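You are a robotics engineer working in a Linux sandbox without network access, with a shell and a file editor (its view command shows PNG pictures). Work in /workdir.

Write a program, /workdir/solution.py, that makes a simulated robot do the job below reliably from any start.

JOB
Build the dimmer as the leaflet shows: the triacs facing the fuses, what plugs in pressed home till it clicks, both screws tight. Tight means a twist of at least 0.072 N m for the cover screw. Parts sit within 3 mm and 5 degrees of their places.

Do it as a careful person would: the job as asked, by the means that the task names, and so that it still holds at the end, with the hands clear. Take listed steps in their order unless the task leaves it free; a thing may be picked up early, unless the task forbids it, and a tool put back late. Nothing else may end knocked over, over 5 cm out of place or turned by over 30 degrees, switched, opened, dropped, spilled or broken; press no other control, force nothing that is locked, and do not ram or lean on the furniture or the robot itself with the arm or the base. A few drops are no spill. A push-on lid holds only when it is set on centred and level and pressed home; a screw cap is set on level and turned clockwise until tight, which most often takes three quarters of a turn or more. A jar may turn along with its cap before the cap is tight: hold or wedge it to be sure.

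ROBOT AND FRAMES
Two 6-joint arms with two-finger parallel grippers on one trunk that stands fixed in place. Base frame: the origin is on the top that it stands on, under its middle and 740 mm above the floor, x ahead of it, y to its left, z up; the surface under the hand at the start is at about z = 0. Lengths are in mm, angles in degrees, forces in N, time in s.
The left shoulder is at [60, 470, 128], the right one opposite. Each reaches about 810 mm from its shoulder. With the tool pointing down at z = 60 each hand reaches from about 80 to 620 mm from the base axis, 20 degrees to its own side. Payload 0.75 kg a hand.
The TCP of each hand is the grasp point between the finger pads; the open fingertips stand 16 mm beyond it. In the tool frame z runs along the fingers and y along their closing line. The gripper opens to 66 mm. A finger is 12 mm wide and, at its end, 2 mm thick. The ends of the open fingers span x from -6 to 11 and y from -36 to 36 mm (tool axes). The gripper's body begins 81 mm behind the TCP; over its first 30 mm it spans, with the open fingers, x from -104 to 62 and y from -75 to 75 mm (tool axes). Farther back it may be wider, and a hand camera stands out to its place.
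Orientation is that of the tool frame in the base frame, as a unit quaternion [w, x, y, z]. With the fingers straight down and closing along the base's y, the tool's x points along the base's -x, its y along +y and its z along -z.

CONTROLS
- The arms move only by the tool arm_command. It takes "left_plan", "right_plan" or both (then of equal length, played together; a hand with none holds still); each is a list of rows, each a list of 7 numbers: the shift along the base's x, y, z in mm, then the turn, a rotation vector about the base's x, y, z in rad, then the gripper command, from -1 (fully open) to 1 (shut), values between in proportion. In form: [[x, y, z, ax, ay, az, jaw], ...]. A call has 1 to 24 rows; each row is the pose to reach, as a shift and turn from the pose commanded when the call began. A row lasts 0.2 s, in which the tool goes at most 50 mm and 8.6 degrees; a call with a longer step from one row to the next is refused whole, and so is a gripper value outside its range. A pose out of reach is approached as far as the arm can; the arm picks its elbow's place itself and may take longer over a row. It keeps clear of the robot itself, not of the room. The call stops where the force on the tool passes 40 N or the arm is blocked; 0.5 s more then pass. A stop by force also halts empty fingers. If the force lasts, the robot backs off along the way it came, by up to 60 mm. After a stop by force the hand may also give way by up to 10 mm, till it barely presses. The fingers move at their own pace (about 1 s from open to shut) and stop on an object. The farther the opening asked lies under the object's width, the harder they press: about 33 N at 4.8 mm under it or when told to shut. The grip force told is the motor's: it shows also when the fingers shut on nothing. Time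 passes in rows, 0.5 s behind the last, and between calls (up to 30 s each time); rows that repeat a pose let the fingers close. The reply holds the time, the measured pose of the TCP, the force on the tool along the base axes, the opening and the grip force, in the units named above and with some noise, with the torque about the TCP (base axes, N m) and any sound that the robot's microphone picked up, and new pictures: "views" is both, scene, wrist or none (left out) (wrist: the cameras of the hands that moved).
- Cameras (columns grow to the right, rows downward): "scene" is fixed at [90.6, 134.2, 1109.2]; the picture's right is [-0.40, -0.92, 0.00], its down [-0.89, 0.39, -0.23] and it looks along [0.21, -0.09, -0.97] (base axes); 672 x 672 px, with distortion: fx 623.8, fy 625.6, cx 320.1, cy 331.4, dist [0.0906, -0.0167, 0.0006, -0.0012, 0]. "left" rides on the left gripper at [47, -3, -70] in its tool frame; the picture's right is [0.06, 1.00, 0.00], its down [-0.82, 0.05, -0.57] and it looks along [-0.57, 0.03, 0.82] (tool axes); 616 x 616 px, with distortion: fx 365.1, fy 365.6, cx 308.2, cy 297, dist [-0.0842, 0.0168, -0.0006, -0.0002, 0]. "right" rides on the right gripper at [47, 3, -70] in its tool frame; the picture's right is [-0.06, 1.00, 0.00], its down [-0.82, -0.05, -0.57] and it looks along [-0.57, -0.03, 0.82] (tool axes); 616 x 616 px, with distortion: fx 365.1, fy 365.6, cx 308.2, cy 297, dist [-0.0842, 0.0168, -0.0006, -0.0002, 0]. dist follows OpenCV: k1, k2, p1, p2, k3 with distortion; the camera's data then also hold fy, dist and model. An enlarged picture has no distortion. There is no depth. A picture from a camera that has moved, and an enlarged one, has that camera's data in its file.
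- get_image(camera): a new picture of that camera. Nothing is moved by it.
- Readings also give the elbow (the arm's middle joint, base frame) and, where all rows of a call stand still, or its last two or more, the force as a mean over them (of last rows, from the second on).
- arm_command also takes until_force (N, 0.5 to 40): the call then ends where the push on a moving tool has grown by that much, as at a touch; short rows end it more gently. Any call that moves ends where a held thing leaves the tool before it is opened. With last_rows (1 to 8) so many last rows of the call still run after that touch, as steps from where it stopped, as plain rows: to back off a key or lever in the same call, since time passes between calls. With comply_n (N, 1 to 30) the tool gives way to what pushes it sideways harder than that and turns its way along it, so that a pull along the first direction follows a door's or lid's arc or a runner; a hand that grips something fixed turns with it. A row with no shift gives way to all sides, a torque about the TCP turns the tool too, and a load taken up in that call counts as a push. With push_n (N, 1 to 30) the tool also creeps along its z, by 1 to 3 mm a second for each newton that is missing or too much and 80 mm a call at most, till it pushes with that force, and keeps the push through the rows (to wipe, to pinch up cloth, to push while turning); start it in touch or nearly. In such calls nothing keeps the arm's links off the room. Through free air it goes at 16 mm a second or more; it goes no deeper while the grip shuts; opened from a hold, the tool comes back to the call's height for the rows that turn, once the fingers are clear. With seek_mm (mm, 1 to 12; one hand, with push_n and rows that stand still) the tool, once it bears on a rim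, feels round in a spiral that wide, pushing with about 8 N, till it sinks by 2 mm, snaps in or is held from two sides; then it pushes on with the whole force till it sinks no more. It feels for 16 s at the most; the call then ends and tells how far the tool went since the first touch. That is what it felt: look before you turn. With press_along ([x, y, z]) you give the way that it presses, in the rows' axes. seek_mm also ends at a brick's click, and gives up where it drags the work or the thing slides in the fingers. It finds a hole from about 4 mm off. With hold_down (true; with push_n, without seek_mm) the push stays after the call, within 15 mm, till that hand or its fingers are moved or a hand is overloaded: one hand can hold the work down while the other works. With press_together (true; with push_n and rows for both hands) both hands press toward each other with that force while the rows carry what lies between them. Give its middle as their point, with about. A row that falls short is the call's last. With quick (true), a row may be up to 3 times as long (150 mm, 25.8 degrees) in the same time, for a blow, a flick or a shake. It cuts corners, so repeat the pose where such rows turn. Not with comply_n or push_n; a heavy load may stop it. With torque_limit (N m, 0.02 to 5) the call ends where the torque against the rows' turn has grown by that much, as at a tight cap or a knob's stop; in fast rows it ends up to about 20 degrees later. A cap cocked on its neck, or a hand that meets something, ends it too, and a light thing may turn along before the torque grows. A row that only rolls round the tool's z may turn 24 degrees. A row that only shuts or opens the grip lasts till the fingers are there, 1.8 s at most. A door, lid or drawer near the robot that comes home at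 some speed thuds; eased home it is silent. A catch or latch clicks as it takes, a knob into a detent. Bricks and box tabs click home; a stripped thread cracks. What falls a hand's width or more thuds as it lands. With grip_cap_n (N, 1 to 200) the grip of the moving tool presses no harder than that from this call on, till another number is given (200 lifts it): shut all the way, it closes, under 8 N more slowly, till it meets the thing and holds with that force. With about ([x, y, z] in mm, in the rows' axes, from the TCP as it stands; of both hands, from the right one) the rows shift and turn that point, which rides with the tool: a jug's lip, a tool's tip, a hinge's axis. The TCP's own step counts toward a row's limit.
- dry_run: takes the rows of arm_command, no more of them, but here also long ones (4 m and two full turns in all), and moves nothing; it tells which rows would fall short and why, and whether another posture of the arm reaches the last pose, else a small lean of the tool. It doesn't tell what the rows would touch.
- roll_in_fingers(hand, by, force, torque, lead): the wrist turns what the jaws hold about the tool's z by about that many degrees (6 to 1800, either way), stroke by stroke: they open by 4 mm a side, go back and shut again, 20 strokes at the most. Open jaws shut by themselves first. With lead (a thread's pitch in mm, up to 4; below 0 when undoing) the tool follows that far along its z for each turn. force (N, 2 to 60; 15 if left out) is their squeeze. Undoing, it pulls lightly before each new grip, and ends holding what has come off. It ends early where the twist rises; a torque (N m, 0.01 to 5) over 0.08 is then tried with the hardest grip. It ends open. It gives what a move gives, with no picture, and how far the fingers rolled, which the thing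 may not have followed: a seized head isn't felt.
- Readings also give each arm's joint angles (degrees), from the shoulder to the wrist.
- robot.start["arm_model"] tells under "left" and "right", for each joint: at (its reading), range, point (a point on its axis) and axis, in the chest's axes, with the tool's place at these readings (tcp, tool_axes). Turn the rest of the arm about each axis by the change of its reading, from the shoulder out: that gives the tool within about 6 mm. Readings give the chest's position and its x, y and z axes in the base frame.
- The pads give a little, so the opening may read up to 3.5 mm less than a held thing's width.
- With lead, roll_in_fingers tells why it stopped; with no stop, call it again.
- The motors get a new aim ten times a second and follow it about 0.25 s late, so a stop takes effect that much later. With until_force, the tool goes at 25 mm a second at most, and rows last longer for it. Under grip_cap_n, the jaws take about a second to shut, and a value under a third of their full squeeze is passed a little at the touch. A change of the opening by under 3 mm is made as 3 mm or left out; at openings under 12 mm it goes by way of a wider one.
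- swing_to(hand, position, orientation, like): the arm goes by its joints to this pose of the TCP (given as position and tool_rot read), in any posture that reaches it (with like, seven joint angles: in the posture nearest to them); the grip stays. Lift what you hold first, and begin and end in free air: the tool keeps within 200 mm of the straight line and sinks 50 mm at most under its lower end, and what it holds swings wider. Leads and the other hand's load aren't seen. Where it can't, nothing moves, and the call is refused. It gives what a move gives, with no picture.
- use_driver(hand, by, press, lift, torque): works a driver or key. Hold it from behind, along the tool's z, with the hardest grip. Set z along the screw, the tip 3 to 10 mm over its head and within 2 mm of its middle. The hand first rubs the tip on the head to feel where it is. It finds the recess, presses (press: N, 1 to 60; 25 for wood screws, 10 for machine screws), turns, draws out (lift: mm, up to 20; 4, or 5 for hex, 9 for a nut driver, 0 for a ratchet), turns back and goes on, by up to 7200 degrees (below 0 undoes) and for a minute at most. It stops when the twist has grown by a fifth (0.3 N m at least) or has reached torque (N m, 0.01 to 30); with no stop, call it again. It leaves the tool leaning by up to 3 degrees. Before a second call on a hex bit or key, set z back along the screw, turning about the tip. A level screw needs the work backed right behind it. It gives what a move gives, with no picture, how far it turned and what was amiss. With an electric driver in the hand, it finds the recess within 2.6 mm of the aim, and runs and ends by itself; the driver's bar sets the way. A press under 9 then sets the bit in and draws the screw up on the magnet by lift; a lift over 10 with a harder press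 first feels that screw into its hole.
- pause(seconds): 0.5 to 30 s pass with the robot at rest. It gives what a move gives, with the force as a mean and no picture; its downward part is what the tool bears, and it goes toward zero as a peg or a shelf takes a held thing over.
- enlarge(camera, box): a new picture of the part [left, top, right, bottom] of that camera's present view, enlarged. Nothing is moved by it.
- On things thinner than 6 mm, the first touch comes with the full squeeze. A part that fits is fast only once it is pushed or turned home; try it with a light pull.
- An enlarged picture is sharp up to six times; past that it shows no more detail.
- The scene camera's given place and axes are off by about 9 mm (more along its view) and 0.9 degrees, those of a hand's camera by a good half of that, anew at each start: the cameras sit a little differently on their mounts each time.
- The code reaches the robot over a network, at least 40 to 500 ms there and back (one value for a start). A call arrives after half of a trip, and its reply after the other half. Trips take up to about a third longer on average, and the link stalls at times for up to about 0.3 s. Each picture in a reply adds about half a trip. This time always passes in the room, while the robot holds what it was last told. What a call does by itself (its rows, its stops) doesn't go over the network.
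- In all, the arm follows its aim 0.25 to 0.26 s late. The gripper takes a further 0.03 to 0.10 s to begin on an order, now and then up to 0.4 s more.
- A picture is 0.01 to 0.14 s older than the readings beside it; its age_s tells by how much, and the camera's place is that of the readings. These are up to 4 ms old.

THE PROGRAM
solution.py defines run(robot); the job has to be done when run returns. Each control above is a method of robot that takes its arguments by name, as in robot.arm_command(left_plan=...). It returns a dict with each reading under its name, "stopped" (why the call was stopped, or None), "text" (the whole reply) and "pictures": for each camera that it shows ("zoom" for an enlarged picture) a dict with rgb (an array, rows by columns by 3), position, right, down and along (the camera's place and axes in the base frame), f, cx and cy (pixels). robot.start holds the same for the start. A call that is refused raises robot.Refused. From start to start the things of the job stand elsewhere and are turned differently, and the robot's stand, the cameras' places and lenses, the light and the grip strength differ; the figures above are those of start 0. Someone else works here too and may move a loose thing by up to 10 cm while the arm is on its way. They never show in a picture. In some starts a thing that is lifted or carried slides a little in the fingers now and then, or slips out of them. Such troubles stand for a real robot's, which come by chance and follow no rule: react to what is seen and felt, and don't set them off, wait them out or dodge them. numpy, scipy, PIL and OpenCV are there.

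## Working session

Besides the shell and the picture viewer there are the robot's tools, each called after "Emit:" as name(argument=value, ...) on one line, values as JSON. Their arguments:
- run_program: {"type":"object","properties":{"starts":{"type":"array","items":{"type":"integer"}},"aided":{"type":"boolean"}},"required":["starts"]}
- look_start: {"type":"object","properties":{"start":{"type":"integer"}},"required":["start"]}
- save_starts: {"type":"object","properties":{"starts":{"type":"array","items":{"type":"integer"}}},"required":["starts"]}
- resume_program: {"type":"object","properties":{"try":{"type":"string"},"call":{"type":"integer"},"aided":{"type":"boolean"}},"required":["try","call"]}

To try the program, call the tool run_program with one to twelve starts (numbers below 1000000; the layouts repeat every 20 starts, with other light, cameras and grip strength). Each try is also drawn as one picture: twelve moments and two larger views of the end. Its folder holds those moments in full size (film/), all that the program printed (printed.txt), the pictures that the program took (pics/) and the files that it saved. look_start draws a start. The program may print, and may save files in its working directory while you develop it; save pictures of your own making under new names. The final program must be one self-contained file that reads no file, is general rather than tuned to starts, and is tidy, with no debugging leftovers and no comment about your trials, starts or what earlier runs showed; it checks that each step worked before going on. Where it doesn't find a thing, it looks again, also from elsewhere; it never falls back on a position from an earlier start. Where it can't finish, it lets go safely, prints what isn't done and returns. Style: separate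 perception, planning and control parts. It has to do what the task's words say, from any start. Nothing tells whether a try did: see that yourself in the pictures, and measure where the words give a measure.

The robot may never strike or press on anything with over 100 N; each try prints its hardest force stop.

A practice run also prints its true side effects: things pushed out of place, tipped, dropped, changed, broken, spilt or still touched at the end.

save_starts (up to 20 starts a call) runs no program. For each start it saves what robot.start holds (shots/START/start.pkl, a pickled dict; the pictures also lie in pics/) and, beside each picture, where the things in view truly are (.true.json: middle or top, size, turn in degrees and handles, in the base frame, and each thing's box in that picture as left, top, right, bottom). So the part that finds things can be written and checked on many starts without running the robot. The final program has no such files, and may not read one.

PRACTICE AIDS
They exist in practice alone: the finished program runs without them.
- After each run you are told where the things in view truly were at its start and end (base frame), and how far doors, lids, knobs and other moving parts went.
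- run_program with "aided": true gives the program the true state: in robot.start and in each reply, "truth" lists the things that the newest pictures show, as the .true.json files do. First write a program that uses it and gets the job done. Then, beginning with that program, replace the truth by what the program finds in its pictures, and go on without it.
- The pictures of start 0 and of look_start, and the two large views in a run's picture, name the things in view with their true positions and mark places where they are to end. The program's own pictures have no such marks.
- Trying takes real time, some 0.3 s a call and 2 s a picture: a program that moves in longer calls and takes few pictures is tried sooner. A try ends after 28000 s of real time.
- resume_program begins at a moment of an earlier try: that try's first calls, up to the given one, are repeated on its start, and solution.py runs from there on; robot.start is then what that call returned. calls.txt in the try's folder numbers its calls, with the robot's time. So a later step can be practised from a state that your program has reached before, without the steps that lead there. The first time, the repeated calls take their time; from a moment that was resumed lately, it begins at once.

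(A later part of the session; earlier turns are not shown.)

```bash
cd /workdir && cat src/f_finding.py src/h_world.py
```

```text
# ======================================================================================
# Perception, part 2: finding things on the table
# ======================================================================================

WORK_AREA = np.array([[-20.0, -380.0], [660.0, 640.0]])


def balanced(view):
    """The view with its colour cast and uneven light taken out, judged by the table top."""
    shrink = min(1.0, 0.25 / view.scale(view.on_level(view.size / 2, 0.0)[0]))
    tones = tone(cv2.resize(view.rgb, None, fx=shrink, fy=shrink, interpolation=cv2.INTER_AREA))
    light, hue = tones.mean(2), np.dstack([tones @ WARMTH, tones @ (-0.5, 1.0, -0.5)])
    plausible = (light > 4.1) & (np.abs(hue - (-0.22, 0.02)) < (0.2, 0.07)).all(2)
    if plausible.mean() < 0.03:
        return view
    edges = [np.arange(-0.45, 0.0, 0.01), np.arange(-0.06, 0.1, 0.01)]
    votes = cv2.GaussianBlur(np.histogram2d(*hue[plausible].T, edges)[0], (0, 0), 2.0)
    usual = np.array([edge[k] for edge, k in zip(edges, np.unravel_index(votes.argmax(), votes.shape))])
    expected, table = usual, np.median(tones[plausible], axis=0)
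    for _ in range(4):
        bare = (plausible & (np.abs(hue - expected) < (0.05, 0.03)).all(2) & (light > table.mean(-1) - 0.25))
        weight = cv2.GaussianBlur(bare.astype(np.float32), (0, 0), 12)[..., None] + 1e-3
        table = (cv2.GaussianBlur(tones * bare[..., None], (0, 0), 12) + 1e-3 * table) / weight
        expected = np.dstack([table @ WARMTH, table @ (-0.5, 1.0, -0.5)])
    gain = cv2.resize(np.float32(TABLE / (np.exp(table) - 18.0)), view.size)
    return view.remade(cv2.multiply(view.rgb, gain, dtype=cv2.CV_8U), view.focal, view.centre)


def mismatch(rgb, colour, dimmest=0.45, brightest=1.35):
    """How unlike a colour the pixels are, allowing for light and shade."""
    colour, ones = np.asarray(colour, np.float32), np.ones(3, np.float32)
    gain = np.float32(np.clip((rgb @ ones) / (colour @ ones), dimmest, brightest))
    return np.sqrt((tone(rgb) - tone(colour * gain[..., None])) ** 2 @ ones)


def shows(rgb, colour, shiny=False):
    """Which pixels of a balanced picture show this colour rather than the table."""
    dark = np.sum(colour, axis=-1) < 110
    vivid = np.minimum(np.ptp(tone(colour), axis=-1) / 0.8, 1.0)
    dimmest = np.where(dark, 0.0, np.where(shiny, 0.25, 0.5 - 0.15 * vivid))
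    unlike = np.minimum(*(mismatch(rgb, np.add(colour, glare * vivid[..., None] ** 2), dimmest, np.where(dark | shiny, 2.0, 1.5))
                          for glare in (0, 18)))
    return unlike < np.minimum(0.17 + 0.13 * vivid, mismatch(rgb, TABLE, 0.35) + 0.1 * dark)


def coverage(view, kind, pose, others):
    """How well a thing's colours fill its outline at a pose, with bare table around it (0 to 1)."""
    pixels = view.project(apply(pose, kind.corners))
    low, high = pixels.min(0), pixels.max(0)
    rim = min(norm(high - low) / 7, 8 * view.scale(pose[:3, 3]))
    grid = np.stack(np.meshgrid(*np.linspace(low - rim, high + rim, 36).T), -1)
    rays = view.rays(grid)
    _, colour, shiny, owner = cast(view.pose[:3, 3], rays, [(kind.solids, pose), *others])
    seen, framed = sample(view.rgb, grid).reshape(-1, 3), view.contains(grid).ravel()
    own, bare = (owner == 0) & framed, (owner < 0) & framed
    spilt = (mismatch(seen[bare], TABLE, 0.3) > 0.13).sum()
    filled = shows(seen[own], colour[own], shiny[own])
    if kind is SCREW:
        _, behind, _, ground = cast(view.pose[:3, 3], rays[own], others)
        filled &= (ground < 0) | (mismatch(seen[own], behind, 0.65, np.where(behind.sum(1) < 110, 1.7, 1.35)) > 0.13)
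    return filled.sum() / max(own.sum() + 0.6 * spilt, 120)


def exposure(view, kind, pose, others):
    """The share of a thing that is within the picture and not hidden."""
    eye, points = view.pose[:3, 3], apply(pose, kind.skin[::len(kind.skin) // 40 + 1])
    framed = view.contains(view.project(points), 3) & (apply(inverse(view.pose), points)[:, 2] > 0)
    if not framed.any():
        return 0.0
    distance = np.linalg.norm(points[framed] - eye, axis=1)
    return (cast(eye, (points[framed] - eye) / distance[:, None], others)[0] > distance - 3).sum() / len(points)


def colour_spots(view, colour, breadth):
    """Rays to the middles of the patches of a colour that have about a breadth, and how well each matches it."""
    small = view.around(view.on_level(view.size / 2, 0.0)[0], 1e4, 24.0 / breadth)
    mask = np.uint8(shows(small.rgb, colour, colour == STEEL))
    if colour == GREY:
        mask[mismatch(small.rgb, GREY, 0.7) > mismatch(small.rgb, BEIGE, 0.3)] = 0
    for shape, pose in view.fingers:
        for solid in shape:
            cv2.fillConvexPoly(mask, cv2.convexHull(np.int32(small.project(apply(pose, solid.points)))), 0)
    mask = cv2.morphologyEx(mask, cv2.MORPH_OPEN, np.ones((3, 3), np.uint8))
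    mask = cv2.morphologyEx(mask, cv2.MORPH_CLOSE, cv2.getStructuringElement(cv2.MORPH_ELLIPSE, (9, 9)))
    _, _, stats, middles = cv2.connectedComponentsWithStats(mask)
    scales = np.array([small.scale(point) for point in small.on_level(middles, 0.0)])
    match = 1 - np.abs(np.log2(np.sqrt(stats[:, cv2.CC_STAT_AREA]) / (scales * breadth)))
    match[0] = 0.0
    return small.rays(middles)[match > 0], match[match > 0]


RESTING = spread((6, 6, 0.1), (0.15, 0.15, 10))


def swung(poses, angles):
    return [frame(rot_z(angle)[:3, :3] @ pose[:3, :3], pose[:3, 3]) for pose in poses for angle in angles]


def track(view, kind, guess, others, reach, swing=6.0, sigma=RESTING, drop=0.0):
    """Measures a resting thing that is within `reach` mm of a guess (and `drop` mm in height)."""
    view = view.around(guess[:3, 3], kind.radius + reach)
    pose, step, scale = guess, reach / 4, view.scale(guess[:3, 3])
    if kind.turns == 0 and abs(guess[2, 2]) > 0.9:
        swing, sigma = 0.0, np.r_[sigma[:5], 1e-3]
    while True:
        trials = swung(slides(pose, np.eye(3), 4 * step, step), np.unique(np.linspace(-swing, swing, 5)))
        trials = [moved(trial, height * UP) for trial in trials for height in np.unique(np.linspace(-drop, drop, 3))]
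        pose, _ = search_edges(view, kind.solids, pose, trials, max(1.5, 0.8 * step * scale), others)
        if step * scale < 3.0:
            return fit_edges(view, kind.solids, pose, sigma, others, 4.0)
        step, swing, drop = step / 3, swing / 2, drop / 2


def track_either(view, kind, guess, *arguments):
    """As track, but a large thing, whose outline is alike after a half turn, is tried both ways round."""
    middle = apply(guess, (kind.corners.min(0) + kind.corners.max(0)) / 2)
    return max((track(view, kind, turned(guess, rot_z(turn), middle), *arguments)
                for turn in (0, 180)[:1 + (kind in (BASE, *LARGE))]), key=lambda fit: fit.count)


def screw_axis(view, pose):
    """A screw's axis from the floor of the cross in its head, which looks alike after a quarter turn; and how alike."""
    ticks, disc = np.linspace(-2.4, 2.4, 49), np.hypot(*np.mgrid[-15:16, -15:16]) <= 15
    floor = np.stack([*np.meshgrid(ticks, ticks), np.full((49, 49), -RECESS_DEPTH)], -1) + SCREW_TOP
    patch = sample(view.smoothed(1.0), view.project(apply(pose, floor))).mean(-1)
    windows = np.lib.stride_tricks.sliding_window_view(patch, disc.shape)
    windows = (windows - windows[..., disc].mean(-1)[..., None, None]) * disc
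    likeness = (windows * np.rot90(windows, axes=(2, 3))).sum((2, 3)) / ((windows ** 2).sum((2, 3)) + 1.0)
    weights = np.maximum(likeness - likeness.max() + 0.1, 0)
    x, y = np.array([weights.sum(0), weights.sum(1)]) @ ticks[15:-15] / weights.sum()
    return pose[:3, :3] @ unit((-x, -y, RECESS_DEPTH)), likeness.max()


def track_held(view, kind, guess, others, basis):
    """Measures a thing between the fingers, whose pads lie at a basis; it takes clear signs to believe that it slid."""
    sharp, view = view, view.around(guess[:3, 3], kind.radius + 12)

    def refit(slips, width, sigma, reach):
        pose, _ = search_edges(view, kind.solids, guess, [basis @ slip @ inverse(basis) @ guess for slip in slips], width, others)
        return fit_edges(view, kind.solids, pose, sigma, others, reach, basis)

    firm = spread((0.6, 0.3, 0.6), (1.0, 1.5, 1.0))
    if kind is SCREW:
        best = refit([shift(x / 4, y / 4) @ shift(*z * unit(apply(inverse(basis), view.pose[:3, 3])))
                      for x, y, z in itertools.product(range(-16, 17), range(-2, 3), (-3, 0, 3))],
                     1.5, spread((3.0, 0.3, 3.0), 1.0), 3)
        top = apply(best.pose, SCREW_TOP)
        if angle_between(view.pose[:3, 3] - top, best.pose[:3, 2]) < 24:
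            axis, likeness = screw_axis(sharp, best.pose)
            P('  cross', round(likeness, 2), round(angle_between(axis, best.pose[:3, 2]), 1)) #dev
            best.pose = turned(best.pose, aligning(best.pose[:3, 2], 0.8 * axis + 0.2 * best.pose[:3, 2]), top)
            best.quality *= likeness > 0.55
    else:
        best = fit_edges(view, kind.solids, guess, firm, others, 6, basis)
        for step in (1.0, 3.0) if best.quality < 0.7 else ():
            slips = [shift(x, 0, z) @ rot_y(angle * min(3.0, 60 / kind.radius))
                     for x, z, angle in itertools.product(np.arange(-4, 5) * step, repeat=3)]
            fit = refit(slips, max(1.5, 0.7 * step * view.scale(guess[:3, 3])), spread((1.5, 0.4, 1.5), (1.5, 5, 1.5)), 4 + 2 * step)
            if fit.quality > best.quality + 0.14 and fit.count > best.count:
                best = fit
    if kind is DRIVER:
        rocking = itertools.product(np.arange(-6, 6.1, 0.3), repeat=2)
        trials = [best.pose @ turned(np.eye(4), rot_y(a) @ rot_x(b), 88 * UP) for a, b in rocking]
        pose, _ = search_edges(view, kind.solids, best.pose, trials, 1.5, others)
        best = fit_edges(view, kind.solids, pose, spread(1.5, 3), others, 3, basis)
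    elif kind.turns == 0:
        best.pose = frame(aligning(guess[:3, 2], best.pose[:3, 2])[:3, :3] @ guess[:3, :3], best.pose[:3, 3])
    return best


def seated(view, kind, expected, others):
    """The pose of a thing if a close view shows it to sit where it is expected, else None."""
    fit = track(view, kind, expected, others, 1.6, 0.0, spread((2, 2, 1), 2))
    P('  seated', round(fit.quality, 2), fit.pose[:3, 3] - expected[:3, 3], round(angle_between(fit.pose[:3, 2], expected[:3, 2]), 1)) #dev
    SHOW('seated', view, kind, fit.pose, others) #dev
    level = angle_between(fit.pose[:3, 2], expected[:3, 2]) < (2 if kind in LARGE else 6)
    return fit.pose if fit.quality > 0.4 and gap(fit.pose, expected)[0] < 3.5 and level else None


def recognise(view, kind, rest, key_point, spot, others):
    """The likeliest pose of a thing that lies in a given way with its key colour at a spot, and its score."""
    step = max(1.5, kind.radius / 16)
    view = view.around(spot, 2 * kind.radius, 3.0 / step)
    upright = abs(rest[2, 2]) > 0.9
    period = 360 // kind.turns if upright and kind.turns else 1 if upright else 180 if kind.flips else 360
    rated = []
    for yaw in range(0, period, 30):
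        poses = [moved(pose, (spot - apply(pose, key_point)) * (1, 1, 0))
                 for pose in swung([rest], (yaw - 10, yaw, yaw + 10))]
        trials = [trial for pose in poses for trial in slides(pose, np.eye(3), 3 * step, step)]
        pose, score = search_edges(view, kind.solids, poses[1], trials, 2.2, others)
        rated.append((score * coverage(view, kind, pose, others), pose))
    best = (0.0, rest)
    for score, pose in sorted(rated, key=lambda pair: -pair[0])[:3]:
        if score > 0.1:
            fit = track_either(view, kind, pose, others, 2 * step)
            best = max(best, (math.sqrt(fit.quality) * coverage(view, kind, fit.pose, others), fit.pose),
                       key=lambda pair: pair[0])
    return best


def creases(view, kind, pose, others):
    """The length (mm) of the edges within a thing's outline that a close view shows, less that of those it lacks."""
    scale = view.scale(pose[:3, 3])
    outline = Outline(view, kind.solids, pose, others, 0.4 * scale, 4000, 0.0)
    if not len(outline.points):
        return 0.0
    pixels, normals = outline.seen(view, pose)
    beside = view.rays([pixels - 0.5 * scale * normals, pixels + 0.5 * scale * normals])
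    inner = (cast(view.pose[:3, 3], beside, [(kind.solids, pose), *others])[3].reshape(2, -1) == 0).all(0)
    profiles = sample(view.tones(0.7), pixels + np.linspace(-0.7, 0.7, 15)[:, None, None] * scale * normals)
    total = 0.0
    for edge in np.unique(outline.edges[inner]):
        along = inner & (outline.edges == edge)
        if along.sum() > 7:
            steps = np.linalg.norm(np.median(profiles[3:, along] - profiles[:-3, along], axis=1), axis=1)
            strength = steps[1:-1][(steps[1:-1] >= steps[:-2]) & (steps[1:-1] >= steps[2:])].max(initial=0.0)
            total += 0.4 * along.sum() * np.clip(strength / 0.035 - 1.0, -1.0, 1.0)
    return total


def patchiness(view, kind, pose, others):
    """The area (mm2) of a close view that is unlike the rest of what should have the same colour."""
    grid = np.stack(np.meshgrid(*(np.arange(0, size, 2.0) for size in view.size)), -1)
    tones = sample(view.tones(0.7), grid).reshape(-1, 3)
    colours = cast(view.pose[:3, 3], view.rays(grid), [(kind.solids, pose), *others])[1]
    groups = np.unique(colours.round(), axis=0, return_inverse=True)[1].ravel()
    usual = np.array([np.median(tones[groups == group], axis=0) for group in range(groups.max() + 1)])
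    return np.minimum(((tones - usual[groups]) ** 2).sum(1), 1.0).sum() * (2 / view.scale(pose[:3, 3])) ** 2


def rate_twins(view, kind, pose, others):
    """Measures a resting thing in a close view as each of its look-alike poses; gives their scores and poses."""
    view = view.around(pose[:3, 3], kind.radius + 3, 9.0)
    fits = [fit_edges(view, kind.solids, pose @ twin, spread((3, 3, 2), (0.5, 0.5, 5)), others, 9.0) for twin in kind.twins]
    return np.array([creases(view, kind, fit.pose, others) - patchiness(view, kind, fit.pose, others) for fit in fits]), fits


def strange_spots(view, others, colour, height, breadth):
    """Where a colour shows that the known things don't account for: clearness, point, and the level under it."""
    eye, (rays, clearness) = view.pose[:3, 3], colour_spots(view, colour, breadth)
    depth, behind, shiny, owner = cast(eye, rays, others)
    strange = ~((owner >= 0) & (shows(behind, colour) | shiny)) & (rays[:, 2] < -0.5)
    flats = {index: other for index, other in enumerate(others) if any(other[0] is kind.solids for kind in FLAT)}
    for ray, distance, clear, index in zip(rays[strange], depth[strange], clearness[strange], owner[strange]):
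        ground = max(eye[2] + distance * ray[2], 0.0)
        for level in () if ground > 70 else (0.0, ground) if index in flats else (0.0,):
            spot = eye + ray * (level + height - eye[2]) / ray[2]
            buried = level == 0 and cast(spot + 200 * UP, -UP[None], flats.values())[3][0] >= 0
            if (not buried and ((spot[:2] > WORK_AREA[0]) & (spot[:2] < WORK_AREA[1])).all()
                    and all(norm(spot[:2] - middle) > radius for middle, radius in FEET)):
                yield clear * -ray[2], spot, level


def suspects(sights, colour, height, breadth):
    """Spots at which several views agree on a strange colour, the clearest first, each with its best view.

    Each sight is a balanced view with the things known to be in it.
    """
    spots = [(*spot, sight) for sight in sights for spot in strange_spots(*sight, colour, height, breadth)]
    groups = []
    for clear, spot, level, sight in sorted(spots, key=lambda entry: -entry[0]):
        near = [group for group in groups if norm(group[1] - spot) < 0.4 * breadth + 2 and abs(group[2] - level) < 2]
        if near:
            near[0][0].setdefault(id(sight), clear)
        else:
            groups.append(({id(sight): clear}, spot, level, sight))
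    return [group[1:] for group in sorted(groups, key=lambda group: -sum(sorted(group[0].values())[-3:]))]


def evidence(sights, kind, pose):
    """How well the views that should show a thing at a pose do show it (0 to 1)."""
    scores, weights = [], []
    for view, others in sights:
        share = exposure(view, kind, pose, others)
        if share > 0.3:
            scores.append(coverage(view, kind, pose, others))
            weights.append(share ** 2 * view.scale(pose[:3, 3]))
    return np.dot(scores, weights) / (sum(weights) + 0.05)


def detect(sights, kind, usual=True):
    """Scores and poses of what may be further things of a kind, the likeliest spots first."""
    count = 1 if usual else None
    for colour, key_point, breadth in kind.keys[:count]:
        for spot, level, (view, others) in suspects(sights, colour, apply(kind.rests[0], key_point)[2], breadth)[:10]:
            score, pose = max((recognise(view, kind, moved(rest, level * UP), key_point, spot, others)
                               for rest in kind.rests[:count]), key=lambda pair: pair[0])
            if score > 0.2:
                yield (score + 2 * evidence(sights, kind, pose)) / 3, pose


# ======================================================================================
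# Perception, part 4: what is known to be on the table
# ======================================================================================

STOCK = {BASE: 1, BOARD: 1, COVER: 1, HOLDER: 1, BLOCK: 1, DRIVER: 1, FUSE: 2, CHOKE: 2, CAPACITOR: 2, RELAY: 1, TRIAC: 2,
         TERMINAL: 2, SCREW: 2, KNOB: 2}
GRID_CORNER, GRID_SIZE, CELL = np.array([-200, -720]), np.array([1000, 1480]), 4


class Thing:
    """A thing and its pose; one that is held or fitted rides on its carrier."""

    def __init__(self, kind, pose):
        self.kind, self.carrier, self.local = kind, None, pose
        self.settled = len(kind.twins) == 1

    @property
    def pose(self):
        return self.local if self.carrier is None else self.carrier.pose @ self.local

    @pose.setter
    def pose(self, pose):
        self.local = from_twist(to_twist(pose if self.carrier is None else inverse(self.carrier.pose) @ pose))

    @property
    def root(self):
        """The lowest of the things that this one is fitted to."""
        return self.carrier.root if isinstance(self.carrier, Thing) else self

    def ride(self, carrier):
        pose, self.carrier = self.pose, carrier
        self.pose = pose

    def come_loose(self):
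        """From now on the thing lies by itself, and which way round has to be seen afresh."""
        self.ride(None)
        self.settled = len(self.kind.twins) == 1

    def overlaps(self, other):
        """Whether a good part of this thing lies inside another."""
        points = apply(inverse(other.pose) @ self.pose, 0.85 * self.kind.skin[::len(self.kind.skin) // 60 + 1])
        inside = [(points @ solid.planes[:, :3].T + solid.planes[:, 3] < 0).all(1) for solid in other.kind.solids]
        apart = (self.pose - other.pose)[:3, 3] * (1, 1, self.kind is not other.kind)
        return np.any(inside, axis=0).mean() > 0.15 or norm(apart) < 6


class World:
    """The things recognised so far, and the cells of the table that are known to bear nothing else.

    mirages: things that a close look did not bear out; tried: the grasps already tried for the present step.
    """

    def __init__(self):
        self.things, self.mirages, self.tried = [], [], []
        self.bare = np.zeros(GRID_SIZE // CELL, bool)

    def all_of(self, kind):
        return [thing for thing in self.things if thing.kind is kind]

    def loose(self, kind):
        return [thing for thing in self.all_of(kind) if thing.carrier is None]

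    def topmost(self):
        """The uppermost large part of the dimmer as it stands."""
        return next(thing for kind in (COVER, BOARD, BASE) for thing in self.all_of(kind) if thing.root.kind is BASE)

    def missing(self, kind):
        return STOCK[kind] - len(self.all_of(kind))

    def doubt(self, thing):
        self.things.remove(thing)
        self.mirages.append(thing)

    def scene(self, view, *left_out):
        """What a view should show, apart from some things."""
        return [(thing.kind.solids, thing.pose) for thing in self.things if thing not in left_out] + view.fingers

    def sights(self, views, *left_out):
        return [(view, self.scene(view, *left_out)) for view in views]

    def discover(self, views, usual=True):
        """Looks in balanced views for what is missing: large things first, as small ones may lie on them."""
        for kinds in ((BOARD, COVER, HOLDER, BLOCK, DRIVER), (FUSE, CHOKE, CAPACITOR, RELAY, TRIAC, TERMINAL, KNOB), (SCREW,)):
            found = [(score, Thing(kind, pose)) for kind in filter(self.missing, kinds)
                     for score, pose in detect(self.sights(views), kind, usual)]
            for score, thing in sorted(found, key=lambda pair: -pair[0]):
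                P('  cand', thing.kind.name, round(score, 2), thing.pose[:3, 3], self.missing(thing.kind), any(map(thing.overlaps, self.things))) #dev
                doubts = sum(other.kind is thing.kind and gap(other.pose, thing.pose)[0] < 8 for other in self.mirages)
                mistaken = [screw for screw in self.loose(SCREW) if thing.kind is not SCREW and screw.overlaps(thing)]
                others = [other for other in self.things if other not in mistaken]
                if score > 0.42 and doubts < 2 and self.missing(thing.kind) and not any(map(thing.overlaps, others)):
                    self.things = [*others, thing]

    def take_stock(self, views, unusual=True):
        """Drops the loose things that balanced views show to be gone, and looks for whatever is missing."""
        for thing in [thing for thing in self.things if thing.carrier is None and thing.kind is not BASE]:
            sights = self.sights(views, thing)
            if (any(exposure(view, thing.kind, thing.pose, others) > 0.8 for view, others in sights)
                    and evidence(sights, thing.kind, thing.pose) < 0.2):
                P('  gone', thing.kind.name, thing.pose[:3, 3]) #dev
                self.things.remove(thing)
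        for usual in (True, False)[:1 + unusual]:
            self.discover(views, usual)
        for view in views:
            self.note_bare(view)

    def note_bare(self, view):
        """Marks the cells at which a balanced view shows the table or a known thing."""
        cells = np.dstack([*(np.indices(self.bare.shape) + 0.5) * CELL + GRID_CORNER[:, None, None], 0.0 * self.bare])
        eye, pixels = view.pose[:3, 3], view.project(cells)
        distance = np.linalg.norm(cells - eye, axis=-1)
        seen = view.contains(pixels, 2) & (eye[2] > 0.7 * distance) & (apply(inverse(view.pose), cells)[..., 2] > 0)
        self.bare |= seen & (mismatch(sample(view.rgb, pixels), TABLE, 0.45) < 0.13)
        seen &= ~self.bare
        scene = self.scene(view)
        owner = cast(eye, (cells[seen] - eye) / distance[seen][:, None], scene)[3]
        self.bare[seen] = (owner >= 0) & (owner < len(scene) - len(view.fingers))

    def strange_heights(self):
        """How high whatever else there is may rise, judged by its breadth; one value a mm."""
        strange = cv2.morphologyEx(np.uint8(~self.bare), cv2.MORPH_OPEN, np.ones((2, 2), np.uint8))
        strange = cv2.morphologyEx(strange, cv2.MORPH_CLOSE, np.ones((5, 5), np.uint8))
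        inside = np.minimum(cv2.distanceTransform(strange, cv2.DIST_L2, 3), 100) * CELL
        heights = np.where(inside > 0, np.minimum(6 + 1.5 * inside, 100), 0)
        return np.kron(heights, np.ones((CELL, CELL))).astype(np.float32)
```

```bash
cd /workdir && cat src/k_looking.py src/l_skills.py
```

```text
# ======================================================================================
# Control, part 2: looking about
# ======================================================================================

ROUGHLY = spread(15, 4)


class Lookout:
    """Moves the hand cameras about to calibrate the arms and to keep the world up to date."""

    def __init__(self, robot):
        self.robot, self.world = robot, World()
        self.left, self.right = Arm(robot, "left"), Arm(robot, "right")
        self.left.partner, self.right.partner = self.right, self.left

    def way(self, arm, joints):
        """Waypoints that take the hand, with whatever it holds, to some joint angles."""
        probe = Probe(max(arm.opening, arm.wanted_opening), arm.load)
        return route(arm, Terrain(self.world, arm, arm.load), probe, arm.aimed, joints)

    def park(self, arm):
        if np.abs(arm.aimed - PARKED).max() > 6:
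            arm.travel(self.way(arm, PARKED))

    def look_from(self, arm, joints):
        arm.travel(self.way(arm, joints))
        if arm.load is None:
            arm.set_opening(WIDEST)
        return arm.look()

    def look_at(self, arm, point, distance, sight=-UP):
        """A view of a point, from as near a line of sight as is handy."""
        options = viewpoints(arm, Terrain(self.world, arm, arm.load), point, distance)
        if not options:
            raise Trouble("no place to look from")
        return self.look_from(arm, min(options, key=lambda option: angle_between(option[1], sight)
                                       + 0.12 * np.abs(option[0] - arm.aimed).max())[0])

    def find_base(self):
        """Finds the base roughly, by the scene camera; if need be with the left arm swung out of its way."""
        self.right.travel([PARKED])
        best = (0.0, None)
        for swing in (10, 80, -35):
            if best[0] < 0.72:
                self.left.travel([PARKED + (swing, 0, 0, 0, 0, 0)])
                view = balanced(View(self.robot.get_image(camera="scene")["pictures"]["scene"]))
                best = max([best, *detect([(view, [])], BASE)], key=lambda pair: pair[0])
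        if best[0] < 0.5:
            raise Trouble("the base is not to be seen")
        return Thing(BASE, best[1])

    def calibrate(self, arm, thing, count):
        """Looks at a thing in postures as unlike as can be, to learn where the arm truly is."""
        calibration, used = arm.calibration, []
        terrain, options = Terrain(self.world, arm), []
        for distance in (255, 320, 380):
            if len(options) < 30:
                options += [(joints, angle_between(sight, -UP)) for joints, sight
                            in viewpoints(arm, terrain, thing.pose[:3, 3], distance) if sight[2] < -0.62]
        for _ in range(2 * count):
            if len(calibration.sightings) >= count or len(used) >= len(options):
                break
            used.append(max(options, key=lambda option: min((norm((option[0] - other) * (1, 1, 1, 1, 1, 0.45))
                                                             for other in used), default=0.0) - 0.6 * option[1])[0])
            view = self.look_from(arm, used[-1])
            if calibration.fingers is None and calibration.see_fingers(view, arm.pose, arm.opening):
                view.pose = arm.camera
            others, first = self.world.scene(view, thing), not calibration.sightings
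            fit = (track_either if first else track)(view, thing.kind, thing.pose, others, 64 if first else 16, 8, ROUGHLY, 16 if first else 4)
            for reach in (6, 4):
                fit = fit_edges(view, thing.kind.solids, fit.pose, ROUGHLY, others, reach)
            if fit.quality > 0.45 and calibration.fingers is not None:
                calibration.see(arm.joints - arm.offsets, view, thing, fit)
        if len(calibration.sightings) < 3:
            raise Trouble(f"the {arm.side} arm can't make out the {thing.kind.name}")

    def views_of(self, places):
        """Balanced views of places on the table, as far as the left hand can get them."""
        views = []
        for x, y in places:
            with contextlib.suppress(Trouble):
                views.append(balanced(self.look_at(self.left, np.array([x, y, 0.0]), 280)))
        return views

    def sweep(self, offset=0.0):
        """Views that cover the work area."""
        columns = np.array([170.0, 330.0, 490.0]) - offset / 2
        return self.views_of((x, y) for row, y in enumerate(np.arange(480 - offset, -200, -190))
                             for x in columns[::(-1) ** row])

    def search(self, kind, near):
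        """The loose things of a kind; if none is known, looks for one near a place, round it, and all over."""
        ring = [near[:2] + 90 * rot_z(angle)[:2, 0] for angle in (45, 135, 225, 315)]
        for look in (lambda: self.views_of([near[:2]]), lambda: self.views_of(ring), self.sweep, lambda: self.sweep(95)):
            if not self.world.loose(kind):
                self.world.take_stock(look())
        if not self.world.loose(kind):
            self.world.mirages.clear()
            raise Trouble(f"the {kind.name} is not to be found")
        return self.world.loose(kind)


# ======================================================================================
# Control, part 3: picking up, setting down and fitting
# ======================================================================================

NEARBY = spread((6, 6, 0.8), (0.3, 0.3, 10))
NUDGES = ((0, 0, 0), (1.1, 0, 0), (-1.1, 0, 0), (0, 1.1, 0), (0, -1.1, 0), (2.2, 0, 0), (-2.2, 0, 0))


class Handler(Lookout):
    """The single steps of the work; each checks its result and raises Trouble if it went wrong."""

    dragged = False

    def hover(self, arm, pose):
        """Brings the tool to rest at a pose in free air, from above."""
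        arm.approach(pose, via=self.way(arm, arm.solve(moved(pose, 7 * UP)))[:-1])

    def measure(self, view, thing):
        """Renews the pose of a resting thing from a close view, and gives it as this view has it."""
        others = self.world.scene(view, thing)
        fit = track_either(view, thing.kind, thing.pose, others, 10.0, 6.0, NEARBY)
        if fit.quality < 0.6 and thing.kind is not SCREW:
            wider = track_either(view, thing.kind, thing.pose, others, 22.0, 16.0, NEARBY)
            fit = wider if wider.quality > fit.quality + 0.08 else fit
        least = 0.25 if thing.kind is SCREW else 0.38 if thing.kind in (FUSE, TRIAC, DRIVER) else 0.48
        covered = coverage(balanced(view), thing.kind, fit.pose, others)
        P('  measure', thing.kind.name, round(fit.quality, 2), fit.count, round(covered, 2), tw(fit.pose @ inverse(thing.pose))[3:], fit.pose[:3, 3] - thing.pose[:3, 3]) #dev
        SHOW('measure', view, thing.kind, fit.pose, others) #dev
        if fit.quality < least or fit.quality + covered < 0.9:
            self.world.doubt(thing)
            raise Trouble(f"the {thing.kind.name} is not where it was")
        thing.pose = levelled(fit.pose, thing.pose)
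        return fit.pose

    def tell_twins(self, arm, view, thing):
        """Settles by a close look which way round a thing lies."""
        close = arm.look_closely(view, thing.pose[:3, 3], thing.kind.radius + 4)
        scores, fits = rate_twins(close, thing.kind, thing.pose, self.world.scene(close, thing))
        P('  twins', scores) #dev
        SHOW('twins', close, thing.kind, fits[scores.argmax()].pose, []) #dev
        thing.settled = np.ptp(np.sort(scores)[-2:]) > 15
        thing.pose = thing.pose @ thing.kind.twins[scores.argmax()]

    def measure_load(self, arm, view):
        """Renews the pose of the held thing in the hand."""
        thing = arm.load
        if thing.kind is SCREW:
            view = arm.look_closely(view, thing.pose[:3, 3], 14)
        others, basis = self.world.scene(view, thing), arm.pose @ shift(*PINCH)
        fit = track_held(view, thing.kind, thing.pose, others, basis)
        P('  held', thing.kind.name, round(fit.quality, 2), fit.count, tw(inverse(basis) @ fit.pose @ inverse(thing.pose) @ basis), arm.opening) #dev
        SHOW('held', view, thing.kind, fit.pose, others) #dev
        if (arm.opening < 1 or fit.quality < (0.22 if thing.kind in (DRIVER, CHOKE, TRIAC) else 0.35)
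                or angle_between(fit.pose[:3, 2], thing.pose[:3, 2]) > (6 if thing.kind in LARGE else 18)):
            raise Trouble(f"the {thing.kind.name} is not in the hand as it should be")
        thing.pose = fit.pose

    def measure_carrier(self, view, carrier, reaches=(4, 20)):
        """Renews the pose of the dimmer by one of its large parts, and gives that as this view has it."""
        others = self.world.scene(view, carrier)
        for reach in reaches:
            fit = track(view, carrier.kind, carrier.pose, others, reach, reach / 3, spread((3, 3, 1), (0.4, 0.4, 2)))
            P('  carrier', carrier.kind.name, round(fit.quality, 2), fit.count, tw(inverse(carrier.pose) @ fit.pose)) #dev
            SHOW('carrier', view, carrier.kind, fit.pose, others) #dev
            if fit.quality > 0.45:
                carrier.root.pose = levelled(fit.pose, carrier.pose) @ inverse(carrier.pose) @ carrier.root.pose
                return fit.pose
        raise Trouble(f"the {carrier.kind.name} is not where it was")

    def take(self, thing, move):
        """Grips a thing as planned, unless a close look shows that the plan has to be made anew."""
        arm, planned, tool = move.arm, thing.pose, thing.pose @ inverse(move.hold)
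        depth = apply(planned, thing.kind.pinch)[2] + thing.kind.span(move.hold) / 2 - apply(tool, TIP_CORNERS)[:, 2].min()
        arm.set_opening(min(move.opening, arm.wanted_opening))
        self.hover(arm, moved(tool, (depth + 18) * UP))
        arm.set_opening(move.opening)
        view = arm.look()
        if thing.kind is SCREW:
            view = arm.look_closely(view, planned[:3, 3], 26)
        self.world.tried.append(tool)
        seen = self.measure(view, thing)
        if not thing.settled:
            self.tell_twins(arm, view, thing)
        if any(np.greater(gap(thing.pose, planned), (5, 20))):
            self.world.tried.pop()
            return False
        tool = moved(thing.pose, 0.6 * (seen - thing.pose)[:3, 3]) @ inverse(move.hold)
        arm.approach(moved(tool, (depth + 3) * UP), 1.1)
        arm.glide(tool, 4.0)
        P('  at grasp', tw(inverse(tool) @ arm.pose), arm.force) #dev
        arm.grip(0.0)
        P('  gripped', arm.opening, thing.kind.span(move.hold), arm.reply[arm.side + '_grasp_force']) #dev
        if not (arm.opening > 2 if move.rough else -3.6 < arm.opening - thing.kind.span(move.hold) < 2.0):
            raise Trouble(f"the fingers missed the {thing.kind.name}")
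        arm.load, arm.taken = thing, (tool, thing.pose)
        thing.pose = tool @ move.hold
        thing.ride(arm)
        thing.local = moved(thing.local, (0, -apply(thing.local, thing.kind.pinch)[1], 0))
        return True

    def release(self, arm, carrier, pose, height=28):
        """Lets go of the load, which is then taken to lie at a pose on a carrier (None: the table)."""
        arm.grip(arm.opening + 11)
        arm.load.carrier, arm.load.local, arm.load = carrier, pose, None
        arm.rise(height)

    def lower(self, arm, tool, start, proud):
        """Lowers the tool in stages from a height over a pose; says whether it got there."""
        for height in np.r_[np.arange(start - 5.0, 3.0, -8.0), -0.8]:
            arm.glide(moved(tool, height * UP), 2.0)
            P('  lowered', round(height, 1), arm.pose[:3, 3] - tool[:3, 3], arm.force) #dev
            if arm.pose[2, 3] - tool[2, 3] > (height + 3.3 if height > 0 else proud):
                return False
        return True

    def set_down(self, move):
        """Puts the load on the table; if it seems to have slid down in the fingers, goes on until it touches."""
        arm, thing = move.arm, move.arm.load
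        tool = planned = move.target @ inverse(thing.local)
        self.hover(arm, moved(planned, 14 * UP))
        if not move.rough:
            self.measure_load(arm, arm.look())
            tool = move.target @ inverse(thing.local)
        arm.approach(moved(tool, 4 * UP), 1.6)
        if not self.lower(arm, tool, 4, 4):
            raise Trouble(f"something is in the way of the {thing.kind.name}")
        for depth in np.arange(2.0, tool[2, 3] - planned[2, 3] + 1.0, 2.0):
            if not self.lower(arm, moved(tool, -depth * UP), 0, 0.6):
                break
        self.release(arm, None, move.target)
        thing.come_loose()

    def put_back(self, arm):
        """Lays the load down where it came from, feeling for the ground in case it has slid in the fingers."""
        tool, pose = arm.taken
        self.hover(arm, moved(tool, 22 * UP))
        self.lower(arm, tool, 20, 0)
        self.release(arm, None, pose)

    def let_go(self, arm):
        """The last resort: lowers a load where it is until it bears on something, and opens."""
        if arm.load is not None:
            height = apply(arm.load.pose, arm.load.kind.corners)[:, 2].min()
            self.lower(arm, moved(arm.pose, -height * UP), height, 0)
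            self.release(arm, None, arm.load.pose)

    def drag(self, holder, rider, move):
        """Draws the fuse holder along the table."""
        if self.take(holder, move):
            arm, way = move.arm, (move.target - holder.pose)[:3, 3] * (1, 1, 0)
            self.dragged = True
            arm.glide(moved(arm.taken[0], way + 0.8 * UP), 3.0)
            rider.pose = moved(rider.pose, way)
            self.release(arm, None, moved(arm.taken[1], way))

    def press_home(self, arm, forces):
        """Presses harder and harder until something snaps in; says whether it did."""
        stuck = arm.pose
        for force in forces:
            if not arm.heard_click():
                arm.press(stuck, force)
                P('  pressed', force, arm.pose[:3, 3] - stuck[:3, 3], arm.force) #dev
        arm.press(arm.pose, 0)
        return arm.heard_click()

    def push_home(self, arm, thing):
        """Presses on a thing's top with the shut fingertips until it snaps in."""
        tool = Planner(self.world, (arm,), thing).poke()
        arm.set_opening(0.0)
        self.hover(arm, moved(tool, 12 * UP))
        arm.approach(moved(tool, 6 * UP), 1.0)
        self.lower(arm, moved(tool, -1.5 * UP), 11, 0)
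        self.press_home(arm, (16, 24, 30, 36))
        arm.set_opening(40.0)
        arm.rise(28)
        if not arm.heard_click():
            raise Trouble(f"the {thing.kind.name} does not click")

    def work_in(self, arm, seat, carrier, seen, place):
        """Lowers the load into its seat and presses on it, trying a little aside where it catches on the rim."""
        thing = arm.load
        for nudge in NUDGES:
            view = arm.look()
            self.measure_load(arm, view)
            if thing.kind not in LARGE:
                seen = self.measure_carrier(view, carrier)
            tool = seen @ moved(place, nudge) @ inverse(thing.local)
            arm.approach(moved(tool, (seat.entry + 2.5) * UP), 0.65)
            if thing.kind is not SCREW or self.lower(arm, moved(tool, (seat.entry - 2.2) * UP), 0, 0.6):
                self.lower(arm, tool, seat.entry, seat.proud)
                guided = arm.pose[2, 3] - tool[2, 3] < seat.entry - 0.6
                if self.press_home(arm, seat.forces if guided else ()) or arm.pose[2, 3] - tool[2, 3] < seat.proud:
                    return
            arm.rise(max(tool[2, 3] + seat.entry + 8 - arm.pose[2, 3], 8))
        raise Trouble(f"the {thing.kind.name} does not go in")

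    def insert(self, move, seat, carrier):
        """Brings the load into its seat, lets go of it there and makes sure that it is home."""
        arm, thing = move.arm, move.arm.load
        place = min((seat.pose @ alike for alike in thing.kind.symmetries),
                    key=lambda place: gap(carrier.pose @ place, move.target)[1])
        tool = move.target @ inverse(thing.local)
        if thing.kind is COVER:
            self.hover(arm, moved(tool, 76 * UP))
            self.measure_load(arm, arm.look())
            tool = move.target @ inverse(thing.local)
            arm.approach(moved(tool, 72 * UP), 1.5)
            if not self.lower(arm, moved(tool, (seat.entry + 7) * UP), 40, 3):
                raise Trouble("the cover is caught on something")
        else:
            self.hover(arm, moved(tool, (seat.entry + 8) * UP))
        arm.heard = ""
        try:
            self.work_in(arm, seat, carrier, move.target @ inverse(place), place)
        except Trouble:
            if not (seat.clicks and arm.heard_click()):
                raise
        self.release(arm, carrier, place)
        try:
            if not seat.clicks:
                self.check_seated(arm, thing)
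            elif not arm.heard_click():
                self.push_home(arm, thing)
        except Trouble:
            thing.come_loose()
            raise

    def check_seated(self, arm, thing):
        """Looks whether a thing that was just let go sits as it should."""
        large = thing.kind in LARGE
        for look in (arm.look, lambda: self.look_at(arm, thing.pose[:3, 3], 260 if large else 170)):
            view = look()
            expected = thing.pose if large else self.measure_carrier(view, thing.carrier) @ thing.local
            if thing.kind is SCREW:
                view = arm.look_closely(view, expected[:3, 3], 14)
            pose = seated(view, thing.kind, expected, self.world.scene(view, thing))
            if pose is not None:
                thing.pose = levelled(pose, thing.pose) if large else thing.pose
                return
        raise Trouble(f"the {thing.kind.name} does not sit right")
```

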